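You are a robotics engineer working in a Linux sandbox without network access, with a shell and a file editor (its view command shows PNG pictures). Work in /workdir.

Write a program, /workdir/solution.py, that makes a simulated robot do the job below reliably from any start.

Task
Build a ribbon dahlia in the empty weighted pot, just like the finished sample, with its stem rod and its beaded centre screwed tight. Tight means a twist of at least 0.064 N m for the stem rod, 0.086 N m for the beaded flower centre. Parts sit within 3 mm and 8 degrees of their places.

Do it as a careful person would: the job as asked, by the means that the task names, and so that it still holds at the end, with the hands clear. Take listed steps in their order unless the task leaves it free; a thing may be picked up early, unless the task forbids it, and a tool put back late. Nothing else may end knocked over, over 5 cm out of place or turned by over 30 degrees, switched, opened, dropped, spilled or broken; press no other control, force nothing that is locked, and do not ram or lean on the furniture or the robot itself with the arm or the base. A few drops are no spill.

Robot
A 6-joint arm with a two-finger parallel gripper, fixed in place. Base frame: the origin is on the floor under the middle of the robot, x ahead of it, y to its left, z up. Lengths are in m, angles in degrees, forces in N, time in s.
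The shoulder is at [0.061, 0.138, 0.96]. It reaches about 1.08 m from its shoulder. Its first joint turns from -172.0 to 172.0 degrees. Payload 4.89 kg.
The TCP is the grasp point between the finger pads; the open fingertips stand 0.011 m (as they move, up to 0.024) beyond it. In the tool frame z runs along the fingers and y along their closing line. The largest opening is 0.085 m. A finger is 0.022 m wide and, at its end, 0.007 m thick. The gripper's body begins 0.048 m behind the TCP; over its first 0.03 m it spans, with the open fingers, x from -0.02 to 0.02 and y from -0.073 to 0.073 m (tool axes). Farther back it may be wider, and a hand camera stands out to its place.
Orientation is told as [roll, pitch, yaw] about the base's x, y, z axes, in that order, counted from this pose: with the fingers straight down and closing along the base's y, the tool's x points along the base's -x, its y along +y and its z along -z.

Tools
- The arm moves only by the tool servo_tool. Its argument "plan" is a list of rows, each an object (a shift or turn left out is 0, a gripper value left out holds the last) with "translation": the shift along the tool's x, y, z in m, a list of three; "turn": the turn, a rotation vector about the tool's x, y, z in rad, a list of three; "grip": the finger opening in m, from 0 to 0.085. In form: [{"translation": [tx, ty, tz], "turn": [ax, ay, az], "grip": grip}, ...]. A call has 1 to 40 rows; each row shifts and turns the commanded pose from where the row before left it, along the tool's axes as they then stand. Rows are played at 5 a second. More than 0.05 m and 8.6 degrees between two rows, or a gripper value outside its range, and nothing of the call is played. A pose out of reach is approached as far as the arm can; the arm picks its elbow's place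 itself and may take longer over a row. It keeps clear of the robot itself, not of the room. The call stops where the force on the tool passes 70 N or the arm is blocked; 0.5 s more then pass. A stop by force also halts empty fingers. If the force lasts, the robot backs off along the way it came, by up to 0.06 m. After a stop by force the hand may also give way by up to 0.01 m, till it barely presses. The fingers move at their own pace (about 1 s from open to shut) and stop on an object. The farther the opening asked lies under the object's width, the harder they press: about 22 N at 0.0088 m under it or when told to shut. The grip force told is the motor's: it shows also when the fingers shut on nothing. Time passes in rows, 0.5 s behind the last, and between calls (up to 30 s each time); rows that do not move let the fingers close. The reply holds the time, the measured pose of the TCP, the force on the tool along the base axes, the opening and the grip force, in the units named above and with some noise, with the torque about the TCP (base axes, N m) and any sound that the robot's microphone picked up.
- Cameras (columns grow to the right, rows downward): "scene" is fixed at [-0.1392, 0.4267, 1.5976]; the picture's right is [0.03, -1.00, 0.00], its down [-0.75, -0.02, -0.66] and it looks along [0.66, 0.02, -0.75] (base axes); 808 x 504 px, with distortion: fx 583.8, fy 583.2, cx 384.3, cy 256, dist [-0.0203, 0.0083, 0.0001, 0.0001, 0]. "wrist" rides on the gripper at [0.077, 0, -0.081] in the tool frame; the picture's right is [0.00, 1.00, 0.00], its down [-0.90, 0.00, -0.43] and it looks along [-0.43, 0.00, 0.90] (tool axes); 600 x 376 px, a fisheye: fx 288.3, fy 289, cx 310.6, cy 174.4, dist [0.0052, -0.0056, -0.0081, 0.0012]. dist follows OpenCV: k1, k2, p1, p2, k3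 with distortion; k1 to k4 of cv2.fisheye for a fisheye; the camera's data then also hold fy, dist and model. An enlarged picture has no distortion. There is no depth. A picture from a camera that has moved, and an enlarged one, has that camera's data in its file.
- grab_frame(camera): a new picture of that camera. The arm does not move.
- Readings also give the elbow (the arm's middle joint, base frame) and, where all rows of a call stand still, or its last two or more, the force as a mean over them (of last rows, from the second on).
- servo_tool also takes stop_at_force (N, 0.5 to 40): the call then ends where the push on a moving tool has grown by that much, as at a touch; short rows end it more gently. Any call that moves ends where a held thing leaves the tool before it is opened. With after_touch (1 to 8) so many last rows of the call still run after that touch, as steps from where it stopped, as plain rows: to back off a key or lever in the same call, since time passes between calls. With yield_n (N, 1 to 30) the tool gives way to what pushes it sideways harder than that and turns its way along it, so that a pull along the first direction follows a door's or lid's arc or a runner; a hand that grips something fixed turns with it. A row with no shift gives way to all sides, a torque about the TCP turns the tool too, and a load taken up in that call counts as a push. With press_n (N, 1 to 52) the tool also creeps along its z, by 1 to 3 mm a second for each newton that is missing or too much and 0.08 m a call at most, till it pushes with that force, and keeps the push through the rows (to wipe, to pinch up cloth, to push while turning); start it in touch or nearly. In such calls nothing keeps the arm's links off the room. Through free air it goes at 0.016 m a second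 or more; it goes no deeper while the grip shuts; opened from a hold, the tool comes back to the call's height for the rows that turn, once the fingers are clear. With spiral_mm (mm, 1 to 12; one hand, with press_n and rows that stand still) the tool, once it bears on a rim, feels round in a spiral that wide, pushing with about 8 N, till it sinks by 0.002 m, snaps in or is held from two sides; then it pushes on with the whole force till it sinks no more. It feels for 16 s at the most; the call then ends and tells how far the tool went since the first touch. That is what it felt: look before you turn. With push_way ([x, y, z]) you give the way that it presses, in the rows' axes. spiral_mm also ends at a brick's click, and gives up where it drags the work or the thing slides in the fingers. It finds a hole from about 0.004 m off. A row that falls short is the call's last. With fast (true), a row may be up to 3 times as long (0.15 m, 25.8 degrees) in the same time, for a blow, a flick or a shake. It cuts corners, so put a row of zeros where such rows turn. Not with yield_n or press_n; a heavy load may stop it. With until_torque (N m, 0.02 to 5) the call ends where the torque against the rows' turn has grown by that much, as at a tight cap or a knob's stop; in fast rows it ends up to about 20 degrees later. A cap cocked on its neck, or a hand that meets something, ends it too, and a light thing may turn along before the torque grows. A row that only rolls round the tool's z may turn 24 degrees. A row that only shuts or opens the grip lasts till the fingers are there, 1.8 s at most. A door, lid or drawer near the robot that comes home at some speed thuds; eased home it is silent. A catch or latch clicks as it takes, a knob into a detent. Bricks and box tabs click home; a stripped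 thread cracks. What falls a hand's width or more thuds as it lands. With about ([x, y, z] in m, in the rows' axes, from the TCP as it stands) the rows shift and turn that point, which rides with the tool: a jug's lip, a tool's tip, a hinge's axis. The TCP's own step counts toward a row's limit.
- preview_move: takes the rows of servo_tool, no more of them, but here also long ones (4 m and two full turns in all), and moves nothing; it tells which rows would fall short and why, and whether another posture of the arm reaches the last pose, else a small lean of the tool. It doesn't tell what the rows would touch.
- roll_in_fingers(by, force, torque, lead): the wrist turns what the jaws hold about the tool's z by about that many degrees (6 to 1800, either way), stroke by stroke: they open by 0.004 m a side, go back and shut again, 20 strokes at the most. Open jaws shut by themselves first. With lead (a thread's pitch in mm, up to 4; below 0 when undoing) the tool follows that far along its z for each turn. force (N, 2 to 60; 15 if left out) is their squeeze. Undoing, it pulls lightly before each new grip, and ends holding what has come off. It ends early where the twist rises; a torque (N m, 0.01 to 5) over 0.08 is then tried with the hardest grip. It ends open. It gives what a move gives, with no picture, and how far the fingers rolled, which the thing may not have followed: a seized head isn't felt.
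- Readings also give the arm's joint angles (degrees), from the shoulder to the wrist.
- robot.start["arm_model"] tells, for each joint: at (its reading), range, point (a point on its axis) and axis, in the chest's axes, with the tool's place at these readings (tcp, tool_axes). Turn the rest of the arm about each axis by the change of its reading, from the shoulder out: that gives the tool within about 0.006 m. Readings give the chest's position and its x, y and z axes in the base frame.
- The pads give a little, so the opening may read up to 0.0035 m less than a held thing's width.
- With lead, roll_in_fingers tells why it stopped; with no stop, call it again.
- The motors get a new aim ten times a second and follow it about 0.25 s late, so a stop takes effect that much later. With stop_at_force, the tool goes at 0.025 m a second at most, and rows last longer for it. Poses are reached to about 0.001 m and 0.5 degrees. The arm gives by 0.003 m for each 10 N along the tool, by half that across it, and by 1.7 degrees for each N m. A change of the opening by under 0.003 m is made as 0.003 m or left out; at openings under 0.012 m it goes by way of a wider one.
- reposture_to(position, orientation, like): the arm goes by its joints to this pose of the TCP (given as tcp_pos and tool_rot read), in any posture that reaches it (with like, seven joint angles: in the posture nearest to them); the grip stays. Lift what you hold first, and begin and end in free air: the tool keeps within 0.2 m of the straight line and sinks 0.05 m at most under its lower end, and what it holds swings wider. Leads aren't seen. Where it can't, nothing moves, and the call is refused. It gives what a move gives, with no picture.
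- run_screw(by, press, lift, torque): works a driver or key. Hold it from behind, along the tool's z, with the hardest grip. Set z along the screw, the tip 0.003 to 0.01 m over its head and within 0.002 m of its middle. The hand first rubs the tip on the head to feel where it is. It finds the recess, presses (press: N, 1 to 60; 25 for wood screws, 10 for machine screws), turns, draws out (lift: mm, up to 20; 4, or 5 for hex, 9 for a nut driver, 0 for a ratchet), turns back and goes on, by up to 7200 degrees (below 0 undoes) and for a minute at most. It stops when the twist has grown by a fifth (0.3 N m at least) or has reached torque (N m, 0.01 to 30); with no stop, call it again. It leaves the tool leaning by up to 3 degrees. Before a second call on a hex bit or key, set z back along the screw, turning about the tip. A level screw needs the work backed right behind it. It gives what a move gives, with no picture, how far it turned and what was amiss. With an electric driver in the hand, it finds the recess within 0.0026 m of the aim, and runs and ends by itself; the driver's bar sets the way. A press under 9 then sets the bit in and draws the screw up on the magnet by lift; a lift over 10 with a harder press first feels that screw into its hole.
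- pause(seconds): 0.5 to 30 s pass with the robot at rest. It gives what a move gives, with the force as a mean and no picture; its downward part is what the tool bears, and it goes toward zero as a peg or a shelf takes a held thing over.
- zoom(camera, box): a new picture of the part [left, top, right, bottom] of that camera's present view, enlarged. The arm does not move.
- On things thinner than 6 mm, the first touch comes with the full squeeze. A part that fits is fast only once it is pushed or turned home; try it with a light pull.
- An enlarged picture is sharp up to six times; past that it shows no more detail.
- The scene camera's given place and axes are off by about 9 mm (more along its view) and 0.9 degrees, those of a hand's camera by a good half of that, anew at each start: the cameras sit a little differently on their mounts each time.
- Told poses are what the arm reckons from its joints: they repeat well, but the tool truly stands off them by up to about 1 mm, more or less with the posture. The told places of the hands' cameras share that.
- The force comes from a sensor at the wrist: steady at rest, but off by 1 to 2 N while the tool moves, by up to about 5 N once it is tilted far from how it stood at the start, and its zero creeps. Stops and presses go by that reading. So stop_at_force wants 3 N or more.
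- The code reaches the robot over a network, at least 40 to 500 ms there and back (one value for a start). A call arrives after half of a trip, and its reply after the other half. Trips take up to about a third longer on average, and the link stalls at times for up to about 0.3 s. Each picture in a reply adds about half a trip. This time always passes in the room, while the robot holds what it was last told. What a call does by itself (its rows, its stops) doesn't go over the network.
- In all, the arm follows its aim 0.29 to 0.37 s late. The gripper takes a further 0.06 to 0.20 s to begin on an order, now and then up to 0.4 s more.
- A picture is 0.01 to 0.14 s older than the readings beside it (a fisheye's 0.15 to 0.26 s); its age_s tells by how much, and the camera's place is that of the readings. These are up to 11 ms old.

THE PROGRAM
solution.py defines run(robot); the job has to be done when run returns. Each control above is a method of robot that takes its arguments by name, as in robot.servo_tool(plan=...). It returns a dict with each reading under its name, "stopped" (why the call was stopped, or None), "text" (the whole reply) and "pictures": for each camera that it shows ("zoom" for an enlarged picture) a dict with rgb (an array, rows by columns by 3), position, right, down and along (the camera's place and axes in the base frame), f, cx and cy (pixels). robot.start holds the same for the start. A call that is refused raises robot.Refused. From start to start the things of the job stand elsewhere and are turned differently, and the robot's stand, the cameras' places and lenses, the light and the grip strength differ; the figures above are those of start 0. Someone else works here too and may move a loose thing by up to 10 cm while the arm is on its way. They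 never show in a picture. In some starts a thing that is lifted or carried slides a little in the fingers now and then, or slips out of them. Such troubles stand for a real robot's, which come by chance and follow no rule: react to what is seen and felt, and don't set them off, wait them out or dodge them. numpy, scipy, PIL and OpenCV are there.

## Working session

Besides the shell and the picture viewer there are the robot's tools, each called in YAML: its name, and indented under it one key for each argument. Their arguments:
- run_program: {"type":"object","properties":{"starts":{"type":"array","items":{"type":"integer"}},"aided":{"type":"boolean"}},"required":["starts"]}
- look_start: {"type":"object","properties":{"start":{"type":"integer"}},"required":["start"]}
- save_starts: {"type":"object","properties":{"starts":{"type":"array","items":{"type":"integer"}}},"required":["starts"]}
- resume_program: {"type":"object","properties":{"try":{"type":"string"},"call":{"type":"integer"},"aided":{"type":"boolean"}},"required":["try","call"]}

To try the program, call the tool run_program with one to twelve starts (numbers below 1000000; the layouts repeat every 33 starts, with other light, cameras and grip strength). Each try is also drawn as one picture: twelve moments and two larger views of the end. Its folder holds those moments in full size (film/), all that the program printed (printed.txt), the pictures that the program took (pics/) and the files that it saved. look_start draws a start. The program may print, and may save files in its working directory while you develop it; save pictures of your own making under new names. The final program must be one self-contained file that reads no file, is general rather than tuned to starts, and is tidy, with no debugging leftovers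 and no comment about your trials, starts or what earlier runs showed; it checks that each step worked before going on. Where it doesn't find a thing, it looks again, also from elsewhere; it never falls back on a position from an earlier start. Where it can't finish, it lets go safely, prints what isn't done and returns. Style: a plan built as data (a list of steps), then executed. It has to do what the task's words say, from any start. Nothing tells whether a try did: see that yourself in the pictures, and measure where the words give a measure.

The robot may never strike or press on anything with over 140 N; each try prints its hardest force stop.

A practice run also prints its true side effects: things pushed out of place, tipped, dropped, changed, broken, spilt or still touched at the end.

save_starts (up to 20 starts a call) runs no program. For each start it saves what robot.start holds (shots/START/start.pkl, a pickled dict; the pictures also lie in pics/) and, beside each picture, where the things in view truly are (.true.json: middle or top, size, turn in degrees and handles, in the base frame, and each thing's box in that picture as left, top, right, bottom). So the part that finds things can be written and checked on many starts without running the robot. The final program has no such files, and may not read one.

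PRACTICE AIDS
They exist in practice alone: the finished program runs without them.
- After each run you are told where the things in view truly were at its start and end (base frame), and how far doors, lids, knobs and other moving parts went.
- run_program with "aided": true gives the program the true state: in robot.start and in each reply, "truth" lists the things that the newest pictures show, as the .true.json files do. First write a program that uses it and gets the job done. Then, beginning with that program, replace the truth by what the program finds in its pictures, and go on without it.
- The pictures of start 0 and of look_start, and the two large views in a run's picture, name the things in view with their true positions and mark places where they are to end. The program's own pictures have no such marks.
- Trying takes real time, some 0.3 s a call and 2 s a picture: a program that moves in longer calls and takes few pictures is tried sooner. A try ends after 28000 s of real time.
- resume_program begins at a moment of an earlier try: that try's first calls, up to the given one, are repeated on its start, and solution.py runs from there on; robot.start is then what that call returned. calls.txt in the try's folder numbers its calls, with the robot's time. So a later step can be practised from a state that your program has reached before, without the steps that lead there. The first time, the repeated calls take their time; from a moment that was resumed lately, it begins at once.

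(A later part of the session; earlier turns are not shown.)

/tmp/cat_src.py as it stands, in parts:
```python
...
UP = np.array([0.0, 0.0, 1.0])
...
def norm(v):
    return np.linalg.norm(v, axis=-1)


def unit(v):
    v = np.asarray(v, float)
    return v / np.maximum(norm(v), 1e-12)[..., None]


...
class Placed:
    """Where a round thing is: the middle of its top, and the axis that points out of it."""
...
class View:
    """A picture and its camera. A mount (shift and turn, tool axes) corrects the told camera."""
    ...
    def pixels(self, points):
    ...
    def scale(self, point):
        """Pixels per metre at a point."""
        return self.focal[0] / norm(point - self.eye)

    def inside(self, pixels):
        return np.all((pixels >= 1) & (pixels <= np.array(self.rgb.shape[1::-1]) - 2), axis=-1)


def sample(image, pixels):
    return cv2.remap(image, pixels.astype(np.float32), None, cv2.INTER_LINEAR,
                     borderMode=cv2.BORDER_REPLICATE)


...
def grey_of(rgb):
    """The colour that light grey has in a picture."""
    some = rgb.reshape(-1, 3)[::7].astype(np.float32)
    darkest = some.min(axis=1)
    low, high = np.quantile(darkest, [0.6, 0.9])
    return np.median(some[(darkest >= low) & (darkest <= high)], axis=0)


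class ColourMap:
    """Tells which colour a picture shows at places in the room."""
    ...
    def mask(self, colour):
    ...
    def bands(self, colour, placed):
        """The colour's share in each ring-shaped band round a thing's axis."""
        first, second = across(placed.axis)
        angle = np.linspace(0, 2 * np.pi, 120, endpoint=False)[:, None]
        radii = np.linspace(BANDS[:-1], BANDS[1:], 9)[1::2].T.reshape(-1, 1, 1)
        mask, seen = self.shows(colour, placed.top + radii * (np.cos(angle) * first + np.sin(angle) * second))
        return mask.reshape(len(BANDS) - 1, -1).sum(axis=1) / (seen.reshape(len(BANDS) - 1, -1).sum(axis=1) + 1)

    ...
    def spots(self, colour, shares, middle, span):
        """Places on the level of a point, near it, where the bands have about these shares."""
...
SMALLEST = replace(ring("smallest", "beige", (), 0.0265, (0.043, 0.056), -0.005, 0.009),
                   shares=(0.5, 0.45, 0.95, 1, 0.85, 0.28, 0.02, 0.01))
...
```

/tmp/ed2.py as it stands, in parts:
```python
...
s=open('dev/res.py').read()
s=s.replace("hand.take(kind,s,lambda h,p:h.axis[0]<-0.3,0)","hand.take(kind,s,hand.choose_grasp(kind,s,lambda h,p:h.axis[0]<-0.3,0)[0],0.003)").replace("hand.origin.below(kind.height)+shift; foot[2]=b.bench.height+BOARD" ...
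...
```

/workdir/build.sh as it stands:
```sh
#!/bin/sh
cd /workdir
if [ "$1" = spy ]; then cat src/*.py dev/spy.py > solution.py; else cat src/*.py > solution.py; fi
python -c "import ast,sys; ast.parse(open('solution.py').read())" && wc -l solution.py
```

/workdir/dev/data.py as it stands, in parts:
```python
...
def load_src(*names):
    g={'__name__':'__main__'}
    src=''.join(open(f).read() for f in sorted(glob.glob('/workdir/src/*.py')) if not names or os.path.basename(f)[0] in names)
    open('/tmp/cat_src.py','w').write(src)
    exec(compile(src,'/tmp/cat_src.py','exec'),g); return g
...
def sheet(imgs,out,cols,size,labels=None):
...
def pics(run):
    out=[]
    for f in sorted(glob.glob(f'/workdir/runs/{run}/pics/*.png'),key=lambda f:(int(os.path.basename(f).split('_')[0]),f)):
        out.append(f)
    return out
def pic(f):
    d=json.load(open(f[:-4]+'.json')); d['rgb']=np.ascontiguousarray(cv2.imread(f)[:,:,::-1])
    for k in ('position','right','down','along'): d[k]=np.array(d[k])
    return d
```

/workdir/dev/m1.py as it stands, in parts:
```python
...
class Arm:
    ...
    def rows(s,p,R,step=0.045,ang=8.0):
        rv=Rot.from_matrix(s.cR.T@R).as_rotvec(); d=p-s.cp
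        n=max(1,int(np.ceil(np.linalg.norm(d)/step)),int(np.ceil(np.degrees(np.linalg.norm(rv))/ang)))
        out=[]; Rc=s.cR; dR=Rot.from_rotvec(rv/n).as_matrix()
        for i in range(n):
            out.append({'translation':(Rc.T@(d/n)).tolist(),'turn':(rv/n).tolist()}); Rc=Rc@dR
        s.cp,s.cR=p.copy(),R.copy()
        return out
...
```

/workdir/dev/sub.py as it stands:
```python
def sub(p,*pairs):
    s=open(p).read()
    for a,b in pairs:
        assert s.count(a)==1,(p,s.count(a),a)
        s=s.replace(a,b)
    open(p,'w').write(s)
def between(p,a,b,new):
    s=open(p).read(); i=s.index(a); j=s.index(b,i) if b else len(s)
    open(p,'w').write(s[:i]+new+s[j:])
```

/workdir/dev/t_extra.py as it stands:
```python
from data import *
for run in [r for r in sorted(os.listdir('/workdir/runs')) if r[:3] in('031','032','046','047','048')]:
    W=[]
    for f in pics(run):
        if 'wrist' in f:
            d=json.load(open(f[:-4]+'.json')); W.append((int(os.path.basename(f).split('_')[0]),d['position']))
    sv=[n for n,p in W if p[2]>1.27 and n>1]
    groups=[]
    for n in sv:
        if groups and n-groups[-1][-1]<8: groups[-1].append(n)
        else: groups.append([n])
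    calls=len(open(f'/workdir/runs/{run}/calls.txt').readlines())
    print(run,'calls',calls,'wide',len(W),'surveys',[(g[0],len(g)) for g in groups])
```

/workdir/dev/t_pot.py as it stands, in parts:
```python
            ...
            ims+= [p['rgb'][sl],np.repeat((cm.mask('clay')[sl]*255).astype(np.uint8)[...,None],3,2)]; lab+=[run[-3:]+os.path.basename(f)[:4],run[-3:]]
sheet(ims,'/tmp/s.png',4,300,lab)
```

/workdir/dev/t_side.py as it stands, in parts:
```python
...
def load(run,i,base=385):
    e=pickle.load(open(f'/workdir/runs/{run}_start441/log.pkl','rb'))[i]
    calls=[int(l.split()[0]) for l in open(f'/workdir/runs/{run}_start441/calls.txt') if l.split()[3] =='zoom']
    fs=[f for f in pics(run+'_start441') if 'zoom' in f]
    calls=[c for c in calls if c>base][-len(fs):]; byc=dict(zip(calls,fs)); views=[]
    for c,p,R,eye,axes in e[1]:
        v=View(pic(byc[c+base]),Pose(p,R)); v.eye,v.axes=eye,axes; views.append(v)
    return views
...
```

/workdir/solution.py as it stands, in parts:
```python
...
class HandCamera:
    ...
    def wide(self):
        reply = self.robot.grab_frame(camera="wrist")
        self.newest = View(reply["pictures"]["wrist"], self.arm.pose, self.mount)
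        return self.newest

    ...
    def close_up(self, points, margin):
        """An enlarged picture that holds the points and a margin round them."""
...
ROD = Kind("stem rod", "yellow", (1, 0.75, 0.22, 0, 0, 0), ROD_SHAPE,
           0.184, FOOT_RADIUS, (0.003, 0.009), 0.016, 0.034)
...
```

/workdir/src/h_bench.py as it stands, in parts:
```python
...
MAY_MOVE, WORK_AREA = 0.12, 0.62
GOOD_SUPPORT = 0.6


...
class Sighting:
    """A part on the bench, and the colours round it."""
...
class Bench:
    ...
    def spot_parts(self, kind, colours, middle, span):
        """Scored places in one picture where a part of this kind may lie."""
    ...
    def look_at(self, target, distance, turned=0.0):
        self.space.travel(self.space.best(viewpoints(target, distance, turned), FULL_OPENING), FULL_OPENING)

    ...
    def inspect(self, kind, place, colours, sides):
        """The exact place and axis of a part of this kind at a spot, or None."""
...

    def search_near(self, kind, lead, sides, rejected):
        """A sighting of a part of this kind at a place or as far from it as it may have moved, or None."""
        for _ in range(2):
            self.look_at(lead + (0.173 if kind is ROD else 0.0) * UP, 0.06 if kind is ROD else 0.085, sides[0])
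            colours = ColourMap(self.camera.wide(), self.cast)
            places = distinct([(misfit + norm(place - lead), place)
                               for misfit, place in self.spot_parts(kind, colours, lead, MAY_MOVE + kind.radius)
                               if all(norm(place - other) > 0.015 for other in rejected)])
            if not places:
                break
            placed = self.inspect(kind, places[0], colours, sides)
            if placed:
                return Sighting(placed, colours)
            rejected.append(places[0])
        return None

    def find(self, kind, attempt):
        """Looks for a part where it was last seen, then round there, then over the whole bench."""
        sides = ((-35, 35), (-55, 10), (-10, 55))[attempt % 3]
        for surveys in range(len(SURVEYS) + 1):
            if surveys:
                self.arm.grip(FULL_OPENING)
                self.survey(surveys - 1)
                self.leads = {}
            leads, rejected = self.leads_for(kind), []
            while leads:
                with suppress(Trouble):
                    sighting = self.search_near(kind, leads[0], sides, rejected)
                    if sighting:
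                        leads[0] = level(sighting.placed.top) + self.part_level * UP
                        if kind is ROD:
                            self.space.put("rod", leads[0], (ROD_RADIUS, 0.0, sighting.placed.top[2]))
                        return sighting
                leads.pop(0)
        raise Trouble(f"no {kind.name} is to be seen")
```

```bash
cd /workdir/dev && sed -i "s/^    W=\[\]/    if not os.path.exists(f'\/workdir\/runs\/{run}\/calls.txt') or run<'046_start501': continue\n    W=[]/" t_extra.py && python3 t_extra.py; cd ..; for r in 047_start500 031_start454 046_start496; do echo $r; cat runs/$r/printed.txt | cut -c1-150; done; grep -n "^==\|felt" runs/031_start454/log.txt | cut -c1-140
```

```text
046_start501 calls 792 wide 29 surveys [(3, 4)]
046_start502 calls 928 wide 21 surveys [(3, 4)]
046_start504 calls 948 wide 22 surveys [(3, 4)]
046_start505 calls 845 wide 22 surveys [(3, 4)]
047_start500 calls 1006 wide 26 surveys [(3, 4)]
047_start503 calls 773 wide 21 surveys [(3, 4)]
048_start506 calls 728 wide 21 surveys [(3, 4)]
048_start507 calls 743 wide 27 surveys [(3, 4), (22, 5)]
048_start508 calls 764 wide 23 surveys [(3, 4)]
048_start509 calls 760 wide 21 surveys [(3, 4)]
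048_start510 calls 107 wide 37 surveys [(3, 4), (22, 5), (44, 7), (72, 7), (100, 7)]
048_start511 calls 774 wide 21 surveys [(3, 4)]
048_start512 calls 752 wide 21 surveys [(3, 4)]
048_start513 calls 749 wide 22 surveys [(3, 4)]
048_start514 calls 748 wide 28 surveys [(3, 4), (22, 5)]
048_start515 calls 745 wide 21 surveys [(3, 4)]
048_start516 calls 812 wide 21 surveys [(3, 4)]
047_start500
slide the leaf collar on the rod: the fingers closed to 0 mm, which is not the leaf collar
The dahlia is built.
031_start454
c551 slide the large petal ring on the rod: the large petal ring is no longer where it was
c1015 The dahlia is built.
046_start496
slide the stem sleeve on the rod: the stem sleeve is no longer where it was
The dahlia is built.
1:== find the empty pot (call 1, t 0) 
3:== stand the stem rod in the pot (call 33, t 48) pot:-41.0
14:== screw the stem rod down (call 68, t 125) pot:-41.0 rod:-80.0
18:== tighten the stem rod (call 244, t 417) pot:-42.0 rod:120.0
20:== slide the stem sleeve on the rod (call 266, t 445) pot:-43.0 rod:68.0
28:   felt True calls 9 depth 9.6  
32:== slide the leaf collar on the rod (call 319, t 515) pot:-43.0 rod:68.0
39:   felt True calls 1 depth 8.2  
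44:== slide the stem sleeve on the rod (call 352, t 571) pot:-43.0 col:146.0 rod:68.0
52:   felt True calls 9 depth 10.4  
56:== slide the leaf collar on the rod (call 392, t 630) pot:-43.0 col:146.0 rod:68.0
69:   felt True calls 38 depth 9.1 0.5@151 
74:== slide the calyx on the rod (call 465, t 720) pot:-43.0 col:146.0 col:58.0 rod:68.0
81:   felt True calls 1 depth 8.9  
85:== slide the largest petal ring on the rod (call 497, t 767) pot:-43.0 col:147.0 col:58.0 rod:68.0
93:   felt True calls 11 depth 10.8  
97:== slide the large petal ring on the rod (call 542, t 828) pot:-43.0 col:147.0 col:58.0 rod:68.0
102:== slide the large petal ring on the rod (call 552, t 847) pot:-43.0 col:147.0 col:58.0 rod:68.0
110:   felt True calls 10 depth 9.4  
114:== slide the medium petal ring on the rod (call 600, t 910) pot:-43.0 col:147.0 col:58.0 rod:68.0
121:   felt True calls 1 depth 8.9  
125:== slide the small petal ring on the rod (call 635, t 961) pot:-43.0 col:147.0 col:58.0 rod:68.0
133:   felt True calls 1 depth 8.6  
137:== slide the smallest petal ring on the rod (call 677, t 1014) pot:-43.0 col:147.0 col:58.0 rod:68.0
146:   felt True calls 6 depth 10.3  
150:== set the beaded centre on the rod (call 717, t 1066) pot:-43.0 col:147.0 col:58.0 rod:68.0
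164:== screw the beaded centre down (call 768, t 1132) pot:-43.0 col:146.0 col:57.0 rod:67.0
168:== tighten the beaded centre (call 953, t 1429) pot:-45.0 col:144.0 col:54.0 rod:65.0
170:== look the flower over and clear the hand (call 1010, t 1494) pot:-48.0 col:121.0 col:32.0 rod:43.0
```

```bash
cd /workdir && ./build.sh && cp solution.py dev/solution_049.py && rm -rf dev/src_049 && cp -r src dev/src_049
```

```text
1825 solution.py
```

run_program:
  starts: [510,507,514,207]
  aided: false

```text
start 510: the program ran to its end; ended at 1381 s after 819 calls; force stops 0; side effects: none; picture: runs/049_start510/film.png
truly, at the start (base frame, m): weighted pot middle [0.579, 0.664, 0.786], turned -50.0 degrees; stem sleeve middle [0.608, 0.503, 0.789], turned -44.0 degrees; leaf collar middle [0.7, 0.397, 0.785], turned -44.0 degrees; stem sleeve middle [0.644, 0.468, 0.789], turned -44.0 degrees; leaf collar middle [0.777, 0.39, 0.785], turned -44.0 degrees; calyx middle [0.41, 0.641, 0.785], turned 57.0 degrees; largest petal ring middle [0.266, 0.923, 0.782], turned -106.0 degrees; large petal ring middle [0.46, 0.761, 0.787], turned -41.0 degrees; medium petal ring middle [0.693, 0.552, 0.789], turned -44.0 degrees; small petal ring middle [0.785, 0.477, 0.79], turned -44.0 degrees; smallest petal ring middle [0.317, 0.736, 0.789], turned -44.0 degrees; stem rod middle [0.867, 0.411, 0.862], turned -44.0 degrees; beaded flower centre middle [0.78, 0.321, 0.792], turned -44.0 degrees
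truly, at the end (base frame, m): weighted pot middle [0.586, 0.661, 0.786], turned -58.0 degrees; leaf collar middle [0.586, 0.661, 0.855], turned 97.0 degrees; leaf collar middle [0.586, 0.661, 0.891], turned 6.0 degrees; largest petal ring middle [0.586, 0.661, 0.92], turned 140.0 degrees; large petal ring middle [0.586, 0.661, 0.935], turned -173.0 degrees; medium petal ring middle [0.585, 0.66, 0.95], turned -150.0 degrees; small petal ring middle [0.586, 0.661, 0.965], turned -75.0 degrees; smallest petal ring middle [0.585, 0.661, 0.977], turned -173.0 degrees; stem rod middle [0.586, 0.661, 0.896], turned 87.0 degrees; beaded flower centre middle [0.586, 0.661, 0.993], turned 54.0 degrees; stem parts board middle [0.736, 0.455, 0.769], turned -44.0 degrees
The dahlia is built.

start 507: the program ran to its end; ended at 1430 s after 715 calls; force stops 0; side effects: none; picture: runs/049_start507/film.png
truly, at the start (base frame, m): weighted pot middle [0.594, 0.592, 0.786], turned -54.0 degrees; stem sleeve middle [0.651, 0.445, 0.789], turned -51.0 degrees; leaf collar middle [0.73, 0.329, 0.785], turned -51.0 degrees; stem sleeve middle [0.682, 0.406, 0.789], turned -51.0 degrees; leaf collar middle [0.805, 0.312, 0.785], turned -51.0 degrees; calyx middle [0.42, 0.625, 0.785], turned 157.0 degrees; largest petal ring middle [0.352, 0.876, 0.785], turned -133.0 degrees; large petal ring middle [0.51, 0.703, 0.787], turned 44.0 degrees; medium petal ring middle [0.741, 0.484, 0.789], turned -51.0 degrees; small petal ring middle [0.824, 0.398, 0.79], turned -51.0 degrees; smallest petal ring middle [0.369, 0.696, 0.789], turned -45.0 degrees; stem rod middle [0.897, 0.322, 0.862], turned -51.0 degrees; beaded flower centre middle [0.8, 0.244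, 0.792], turned -51.0 degrees
truly, at the end (base frame, m): weighted pot middle [0.6, 0.595, 0.786], turned -69.0 degrees; stem sleeve middle [0.6, 0.595, 0.837], turned -42.0 degrees; leaf collar middle [0.6, 0.595, 0.855], turned -61.0 degrees; leaf collar middle [0.6, 0.594, 0.891], turned 31.0 degrees; largest petal ring middle [0.6, 0.595, 0.92], turned -172.0 degrees; large petal ring middle [0.6, 0.594, 0.935], turned 22.0 degrees; medium petal ring middle [0.601, 0.593, 0.95], turned -54.0 degrees; small petal ring middle [0.6, 0.595, 0.965], turned -47.0 degrees; smallest petal ring middle [0.6, 0.593, 0.977], turned -80.0 degrees; stem rod middle [0.6, 0.595, 0.896], turned 99.0 degrees; beaded flower centre middle [0.6, 0.595, 0.993], turned 86.0 degrees
The dahlia is built.

start 514: the program ran to its end; ended at 1192 s after 702 calls; force stops 0; side effects: none; picture: runs/049_start514/film.png
truly, at the start (base frame, m): weighted pot middle [0.577, 0.644, 0.786], turned -40.0 degrees; stem sleeve middle [0.581, 0.441, 0.789], turned -50.0 degrees; leaf collar middle [0.662, 0.327, 0.785], turned -50.0 degrees; stem sleeve middle [0.613, 0.403, 0.789], turned -50.0 degrees; leaf collar middle [0.738, 0.312, 0.785], turned -50.0 degrees; calyx middle [0.343, 0.581, 0.77], turned 61.0 degrees; largest petal ring middle [0.177, 0.826, 0.785], turned 42.0 degrees; large petal ring middle [0.411, 0.747, 0.787], turned 103.0 degrees; medium petal ring middle [0.671, 0.482, 0.789], turned -50.0 degrees; small petal ring middle [0.754, 0.398, 0.79], turned -50.0 degrees; smallest petal ring middle [0.257, 0.667, 0.778], turned 161.0 degrees; stem rod middle [0.829, 0.324, 0.862], turned -50.0 degrees; beaded flower centre middle [0.734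, 0.243, 0.792], turned -50.0 degrees; petal board middle [0.31, 0.77, 0.769], turned -48.0 degrees
truly, at the end (base frame, m): weighted pot middle [0.576, 0.643, 0.786], turned -41.0 degrees; stem sleeve middle [0.576, 0.644, 0.837], turned -30.0 degrees; leaf collar middle [0.577, 0.643, 0.891], turned 38.0 degrees; leaf collar middle [0.576, 0.643, 0.855], turned -51.0 degrees; largest petal ring middle [0.576, 0.643, 0.92], turned 13.0 degrees; large petal ring middle [0.576, 0.643, 0.935], turned 88.0 degrees; medium petal ring middle [0.577, 0.642, 0.95], turned -38.0 degrees; small petal ring middle [0.576, 0.643, 0.965], turned -29.0 degrees; smallest petal ring middle [0.576, 0.644, 0.977], turned 104.0 degrees; stem rod middle [0.576, 0.643, 0.896], turned 117.0 degrees; beaded flower centre middle [0.576, 0.643, 0.993], turned 81.0 degrees; stem parts board middle [0.703, 0.381, 0.769], turned -50.0 degrees
The dahlia is built.

start 207: the program ran to its end; ended at 1516 s after 871 calls; force stops 0; side effects: none; picture: runs/049_start207/film.png
truly, at the start (base frame, m): weighted pot middle [0.666, 0.648, 0.786], turned -47.0 degrees; stem sleeve middle [0.676, 0.501, 0.789], turned -47.0 degrees; leaf collar middle [0.764, 0.391, 0.785], turned -47.0 degrees; stem sleeve middle [0.711, 0.465, 0.789], turned -47.0 degrees; leaf collar middle [0.84, 0.38, 0.785], turned -47.0 degrees; calyx middle [0.484, 0.671, 0.785], turned -115.0 degrees; largest petal ring middle [0.31, 0.874, 0.785], turned -134.0 degrees; large petal ring middle [0.493, 0.834, 0.787], turned 29.0 degrees; medium petal ring middle [0.764, 0.547, 0.789], turned -47.0 degrees; small petal ring middle [0.852, 0.467, 0.79], turned -47.0 degrees; smallest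 petal ring middle [0.432, 0.734, 0.789], turned 61.0 degrees; stem rod middle [0.931, 0.397, 0.862], turned -47.0 degrees; beaded flower centre middle [0.84, 0.312, 0.792], turned -47.0 degrees
truly, at the end (base frame, m): weighted pot middle [0.59, 0.575, 0.786], turned -59.0 degrees; stem sleeve middle [0.59, 0.575, 0.837], turned -67.0 degrees; leaf collar middle [0.591, 0.575, 0.891], turned 14.0 degrees; leaf collar middle [0.59, 0.575, 0.855], turned -79.0 degrees; largest petal ring middle [0.59, 0.575, 0.92], turned 161.0 degrees; large petal ring middle [0.59, 0.575, 0.935], turned -17.0 degrees; medium petal ring middle [0.591, 0.574, 0.95], turned -78.0 degrees; small petal ring middle [0.59, 0.575, 0.965], turned -71.0 degrees; smallest petal ring middle [0.592, 0.576, 0.977], turned 11.0 degrees; stem rod middle [0.59, 0.575, 0.896], turned 100.0 degrees; beaded flower centre middle [0.59, 0.575, 0.993], turned 63.0 degrees
find the empty pot: the views of the pot's insert do not agree
slide the smallest petal ring on the rod: no smallest petal ring is to be seen
slide the smallest petal ring on the rod: no smallest petal ring is to be seen
The dahlia is built.
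```

```bash
cd /workdir && cat > dev/t_beige.py <<'EOF'
from data import *
globals().update(load_src())
run=sys.argv[1]; place=np.array([float(sys.argv[2]),float(sys.argv[3]),0.789]); kind=SMALLEST
fs=pics(run)
zs=[pic(f) for f in fs[3:12] if 'zoom' in f]
cast=np.median([unit(grey_of(p['rgb'])) for p in zs],axis=0); print('cast',cast)
ims=[];lab=[]
for f in fs:
    d=json.load(open(f[:-4]+'.json'))
    if 'scene' in f: continue
    pos=np.array(d['position'])
    if pos[2]<1.05 and norm(pos[:2]-place[:2])<0.16:
        p=pic(f); v=View(p); px=v.pixels(place)
        if not v.inside(px): continue
        r=int(0.04*v.scale(place)); x,y=px.astype(int); sl=np.s_[max(0,y-r):y+r,max(0,x-r):x+r]
        n=os.path.basename(f)[:-4]
        if 'wrist' in f:
            cm=ColourMap(v,cast); sp=sorted(cm.spots('beige',kind.shares,place,0.147),key=lambda s:s[0])
            print(n,'grey',cm.grey.round(),[(round(m,2),q[:2].round(3).tolist()) for m,q in sp[:3]],cm.bands('beige',Placed(place,UP))[:8].round(2))
            ims+=[p['rgb'][sl],np.repeat((cm.mask('beige')[sl]*255).astype(np.uint8)[...,None],3,2)]; lab+=[n,n]
        else: ims.append(p['rgb'][sl]); lab.append(n)
ims=[cv2.resize(i,(200,200)) for i in ims]
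print(len(ims)); sheet(ims[:36],'/tmp/s.png',6,200,lab)
EOF
cd dev && python3 t_beige.py 049_start207 0.432 0.734
```

```text
cast [0.57735027 0.57735027 0.57735027]
384_wrist grey [255. 255. 255.] [] [0.   0.   0.06 0.16 0.17 0.19 0.01 0.  ]
466_wrist grey [255. 255. 255.] [] [0.16 0.05 0.07 0.18 0.08 0.02 0.   0.  ]
582_wrist grey [255. 255. 255.] [] [0.06 0.14 0.2  0.39 0.35 0.13 0.   0.  ]
598_wrist grey [255. 255. 255.] [] [0.09 0.17 0.28 0.41 0.33 0.13 0.   0.  ]
616_wrist grey [255. 255. 255.] [] [0.   0.   0.02 0.16 0.17 0.07 0.   0.  ]
657_wrist grey [255. 255. 255.] [] [0.   0.11 0.05 0.21 0.32 0.13 0.   0.  ]
676_wrist grey [255. 255. 255.] [] [0.01 0.11 0.07 0.25 0.29 0.14 0.   0.  ]
723_wrist grey [255. 255. 255.] [(0.34, [0.437, 0.733])] [0.05 0.34 0.63 0.79 0.56 0.19 0.   0.  ]
19
```

View /tmp/s.png

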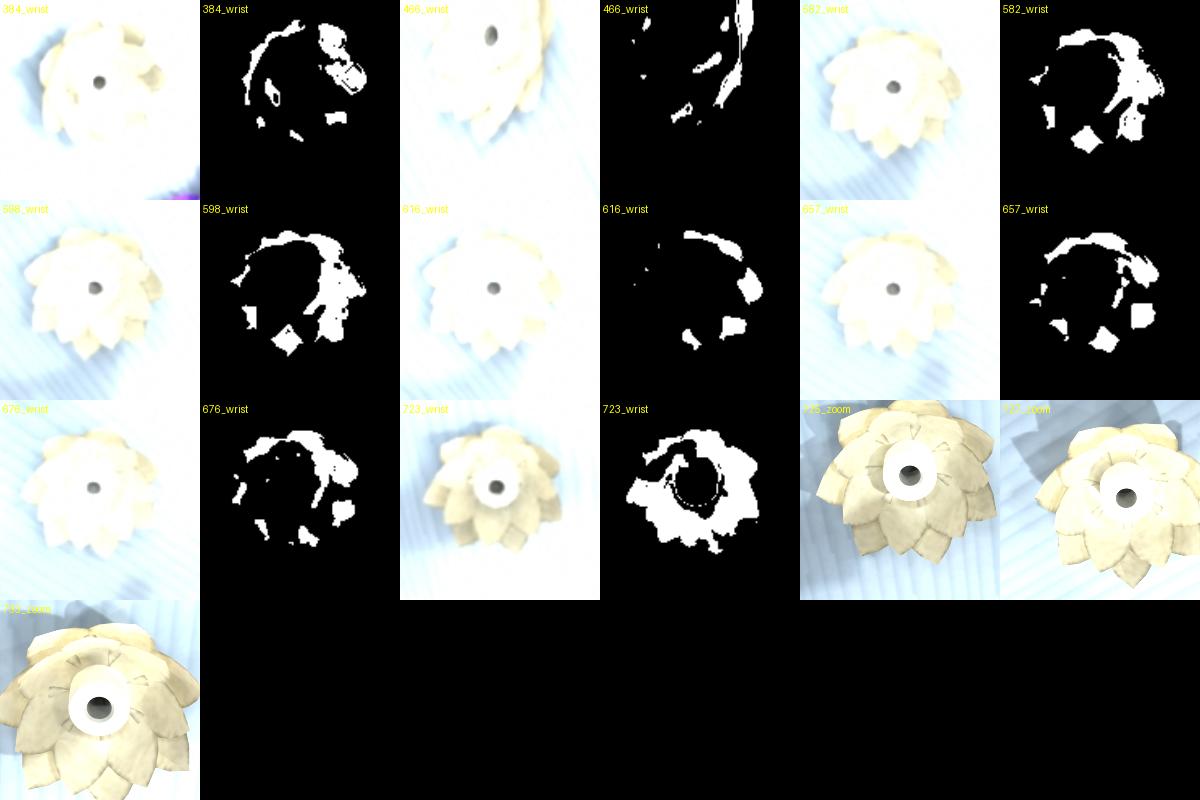

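```bash
cd /workdir && cat > dev/t_gain.py <<'EOF'
from data import *
globals().update(load_src())
for run in sys.argv[1:]:
    fs=[f for f in pics(run) if 'scene' not in f]; last=None; rows=[]
    for f in fs:
        d=json.load(open(f[:-4]+'.json'))
        if 'wrist' in f: last=f; lp=np.array(d['position']); continue
        if last and norm(lp-d['position'])<0.012:
            z,w=View(pic(f)),View(pic(last))
            g=np.stack(np.meshgrid(np.linspace(20,580,40),np.linspace(20,580,40)),-1)
            rays=np.concatenate([(g-z.middle)/z.focal,np.ones((40,40,1))],-1)@z.axes.T
            pts=z.eye+rays*((0.785-z.eye[2])/rays[...,2:])
            a=sample(cv2.GaussianBlur(z.rgb,(0,0),4),g).astype(float); b=sample(w.rgb,w.pixels(pts)).astype(float)
            ok=(b<240)&(b>60)&(a<240)
            rows.append('%s f%.0f gain %.2f clip z%.2f w%.2f'%(os.path.basename(f)[:3],z.focal[0],np.median(a[ok]/b[ok]) if ok.any() else 0,(a>247).mean(),(b>247).mean()))
    print(run); print('\n'.join(rows[:6]+rows[-14:]))
EOF
cd dev && python3 t_gain.py 049_start207 048_start506
```

```text
049_start207
004 f489 gain 0.88 clip z0.22 w0.53
008 f489 gain 0.78 clip z0.34 w0.69
011 f489 gain 0.89 clip z0.51 w0.69
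015 f489 gain 0.95 clip z0.52 w0.63
020 f1863 gain 0.87 clip z0.66 w0.83
035 f489 gain 0.80 clip z0.04 w0.46
670 f489 gain 0.78 clip z0.21 w0.63
673 f489 gain 0.78 clip z0.07 w0.56
682 f489 gain 0.85 clip z0.42 w0.68
685 f489 gain 0.82 clip z0.47 w0.70
688 f489 gain 0.92 clip z0.35 w0.57
691 f489 gain 0.75 clip z0.17 w0.68
694 f489 gain 0.84 clip z0.34 w0.67
697 f489 gain 0.97 clip z0.56 w0.62
700 f489 gain 0.86 clip z0.34 w0.65
711 f489 gain 0.86 clip z0.43 w0.68
714 f489 gain 0.82 clip z0.42 w0.69
717 f489 gain 0.85 clip z0.27 w0.57
720 f489 gain 0.87 clip z0.18 w0.50
769 f1775 gain 0.87 clip z0.13 w0.43
048_start506
004 f489 gain 0.75 clip z0.01 w0.28
008 f489 gain 0.88 clip z0.07 w0.22
011 f489 gain 0.81 clip z0.01 w0.11
015 f489 gain 0.87 clip z0.01 w0.02
020 f1857 gain 0.87 clip z0.20 w0.44
045 f1170 gain 0.92 clip z0.00 w0.00
008 f489 gain 0.88 clip z0.07 w0.22
011 f489 gain 0.81 clip z0.01 w0.11
015 f489 gain 0.87 clip z0.01 w0.02
020 f1857 gain 0.87 clip z0.20 w0.44
045 f1170 gain 0.92 clip z0.00 w0.00
212 f1787 gain 0.91 clip z0.00 w0.00
250 f1775 gain 0.91 clip z0.00 w0.00
386 f1794 gain 0.89 clip z0.00 w0.00
427 f1804 gain 0.94 clip z0.03 w0.05
473 f1785 gain 0.89 clip z0.08 w0.17
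514 f1792 gain 0.92 clip z0.07 w0.14
556 f1782 gain 0.80 clip z0.01 w0.16
593 f1782 gain 0.72 clip z0.00 w0.06
629 f1787 gain 0.71 clip z0.00 w0.04
```

```bash
cd /workdir && python3 - <<'EOF'
import sys; sys.path.insert(0,'dev')
from sub import *
between('src/h_bench.py','    def search_near(self','    def find(self','''    def spot_near(self, kind, lead, rejected):
        """The likeliest place of a part near a lead, with the colours round it, or None."""
        spots = []
        for enlarged in (False, True):  # an enlarged picture is less washed out in strong light
            colours = ColourMap(self.camera.close_up(lead, MAY_MOVE) if enlarged else self.camera.wide(), self.cast)
            spots += [(misfit + norm(place - lead), place, colours)
                      for misfit, place in self.spot_parts(kind, colours, lead, MAY_MOVE + kind.radius)
                      if all(norm(place - other) > 0.015 for other in rejected)]
            if any(score < CLEAR_MATCH for score, _, _ in spots):
                break
        return min(spots, key=lambda spot: spot[0])[1:] if spots else None

    def search_near(self, kind, lead, sides, rejected):
        """A sighting of a part of this kind at a place or as far from it as it may have moved, or None."""
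        for _ in range(2):
            self.look_at(lead + (0.173 if kind is ROD else 0.0) * UP, 0.06 if kind is ROD else 0.085, sides[0])
            spot = self.spot_near(kind, lead, rejected)
            if not spot:
                break
            place, colours = spot
            placed = self.inspect(kind, place, colours, sides)
            if placed:
                return Sighting(placed, colours)
            rejected.append(place)
        return None

''')
sub('src/h_bench.py',("GOOD_SUPPORT = 0.6\n","GOOD_SUPPORT, CLEAR_MATCH = 0.6, 0.5\n"))
EOF
./build.sh && cp solution.py dev/solution_050.py && rm -rf dev/src_050 && cp -r src dev/src_050 && python3 -m pyflakes solution.py 2>&1 | head; awk 'length>120' solution.py | wc -l
```

```text
1835 solution.py
python3.13: No module named pyflakes
0
```

run_program:
  starts: [207,506]
  aided: false

```text
start 207: the program ran to its end; ended at 967 s after 684 calls; force stops 0; side effects: none; picture: runs/050_start207/film.png
truly, at the start (base frame, m): weighted pot middle [0.666, 0.648, 0.786], turned -47.0 degrees; stem sleeve middle [0.676, 0.501, 0.789], turned -47.0 degrees; leaf collar middle [0.764, 0.391, 0.785], turned -47.0 degrees; stem sleeve middle [0.711, 0.465, 0.789], turned -47.0 degrees; leaf collar middle [0.84, 0.38, 0.785], turned -47.0 degrees; calyx middle [0.484, 0.671, 0.785], turned -115.0 degrees; largest petal ring middle [0.31, 0.874, 0.785], turned -134.0 degrees; large petal ring middle [0.493, 0.834, 0.787], turned 29.0 degrees; medium petal ring middle [0.764, 0.547, 0.789], turned -47.0 degrees; small petal ring middle [0.852, 0.467, 0.79], turned -47.0 degrees; smallest petal ring middle [0.432, 0.734, 0.789], turned 61.0 degrees; stem rod middle [0.931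, 0.397, 0.862], turned -47.0 degrees; beaded flower centre middle [0.84, 0.312, 0.792], turned -47.0 degrees
truly, at the end (base frame, m): weighted pot middle [0.666, 0.648, 0.786], turned -47.0 degrees; stem sleeve middle [0.677, 0.501, 0.789], turned -47.0 degrees; leaf collar middle [0.764, 0.391, 0.785], turned -47.0 degrees; stem sleeve middle [0.711, 0.465, 0.789], turned -47.0 degrees; leaf collar middle [0.84, 0.379, 0.785], turned -38.0 degrees; calyx middle [0.484, 0.671, 0.785], turned -115.0 degrees; largest petal ring middle [0.31, 0.874, 0.785], turned -134.0 degrees; large petal ring middle [0.493, 0.834, 0.787], turned 29.0 degrees; medium petal ring middle [0.764, 0.547, 0.789], turned -47.0 degrees; small petal ring middle [0.845, 0.423, 0.79], turned -64.0 degrees; smallest petal ring middle [0.432, 0.734, 0.789], turned 61.0 degrees; stem rod middle [0.904, 0.514, 0.767], turned -139.0 degrees; beaded flower centre middle [0.84, 0.312, 0.792], turned -47.0 degrees; stem parts board middle [0.802, 0.447, 0.769], turned -47.0 degrees; finished dahlia middle [0.849, 0.669, 0.884], turned -37.0 degrees; sponge middle [0.973, 0.507, 0.776]
stand the stem rod in the pot: the arm did not get there (stopped in row 4: the held thing left the tool; the commanded pose is now the measured one)
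stand the stem rod in the pot: no stem rod is to be seen
stand the stem rod in the pot: no stem rod is to be seen
stand the stem rod in the pot: no stem rod is to be seen
stand the stem rod in the pot: no stem rod is to be seen
Not done: stand the stem rod in the pot; screw the stem rod down; tighten the stem rod; slide the stem sleeve on the rod; slide the leaf collar on the rod; slide the stem sleeve on the rod; slide the leaf collar on the rod; cross the leaves; slide the calyx on the rod; slide the largest petal ring on the rod; slide the large petal ring on the rod; slide the medium petal ring on the rod; slide the small petal ring on the rod; slide the smallest petal ring on the rod; set the beaded centre on the rod; screw the beaded centre down; tighten the beaded centre; look the flower over and clear the hand

start 506: the program ran to its end; ended at 1240 s after 720 calls; force stops 0; side effects: none; picture: runs/050_start506/film.png
truly, at the start (base frame, m): weighted pot middle [0.631, 0.548, 0.786], turned -58.0 degrees; stem sleeve middle [0.647, 0.384, 0.789], turned -54.0 degrees; leaf collar middle [0.721, 0.265, 0.785], turned -54.0 degrees; stem sleeve middle [0.677, 0.344, 0.789], turned -54.0 degrees; leaf collar middle [0.795, 0.245, 0.785], turned -54.0 degrees; calyx middle [0.246, 0.69, 0.785], turned -40.0 degrees; largest petal ring middle [0.341, 0.742, 0.785], turned -45.0 degrees; large petal ring middle [0.51, 0.65, 0.787], turned -133.0 degrees; medium petal ring middle [0.739, 0.419, 0.789], turned -54.0 degrees; small petal ring middle [0.818, 0.33, 0.79], turned -54.0 degrees; smallest petal ring middle [0.359, 0.577, 0.789], turned 79.0 degrees; stem rod middle [0.888, 0.251, 0.862], turned -54.0 degrees; beaded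 flower centre middle [0.787, 0.177, 0.792], turned -54.0 degrees; petal board middle [0.383, 0.668, 0.769], turned -45.0 degrees
truly, at the end (base frame, m): weighted pot middle [0.631, 0.554, 0.786], turned -65.0 degrees; stem sleeve middle [0.631, 0.554, 0.837], turned -36.0 degrees; leaf collar middle [0.631, 0.554, 0.891], turned 26.0 degrees; leaf collar middle [0.631, 0.554, 0.855], turned -67.0 degrees; largest petal ring middle [0.631, 0.554, 0.92], turned -77.0 degrees; large petal ring middle [0.631, 0.554, 0.935], turned -152.0 degrees; medium petal ring middle [0.632, 0.552, 0.95], turned -41.0 degrees; small petal ring middle [0.631, 0.553, 0.965], turned -42.0 degrees; smallest petal ring middle [0.632, 0.554, 0.977], turned 52.0 degrees; stem rod middle [0.631, 0.554, 0.896], turned 105.0 degrees; beaded flower centre middle [0.631, 0.554, 0.993], turned 88.0 degrees; petal board middle [0.383, 0.668, 0.769], turned -45.0 degrees; stem parts board middle [0.765, 0.316, 0.769], turned -54.0 degrees
The dahlia is built.
```

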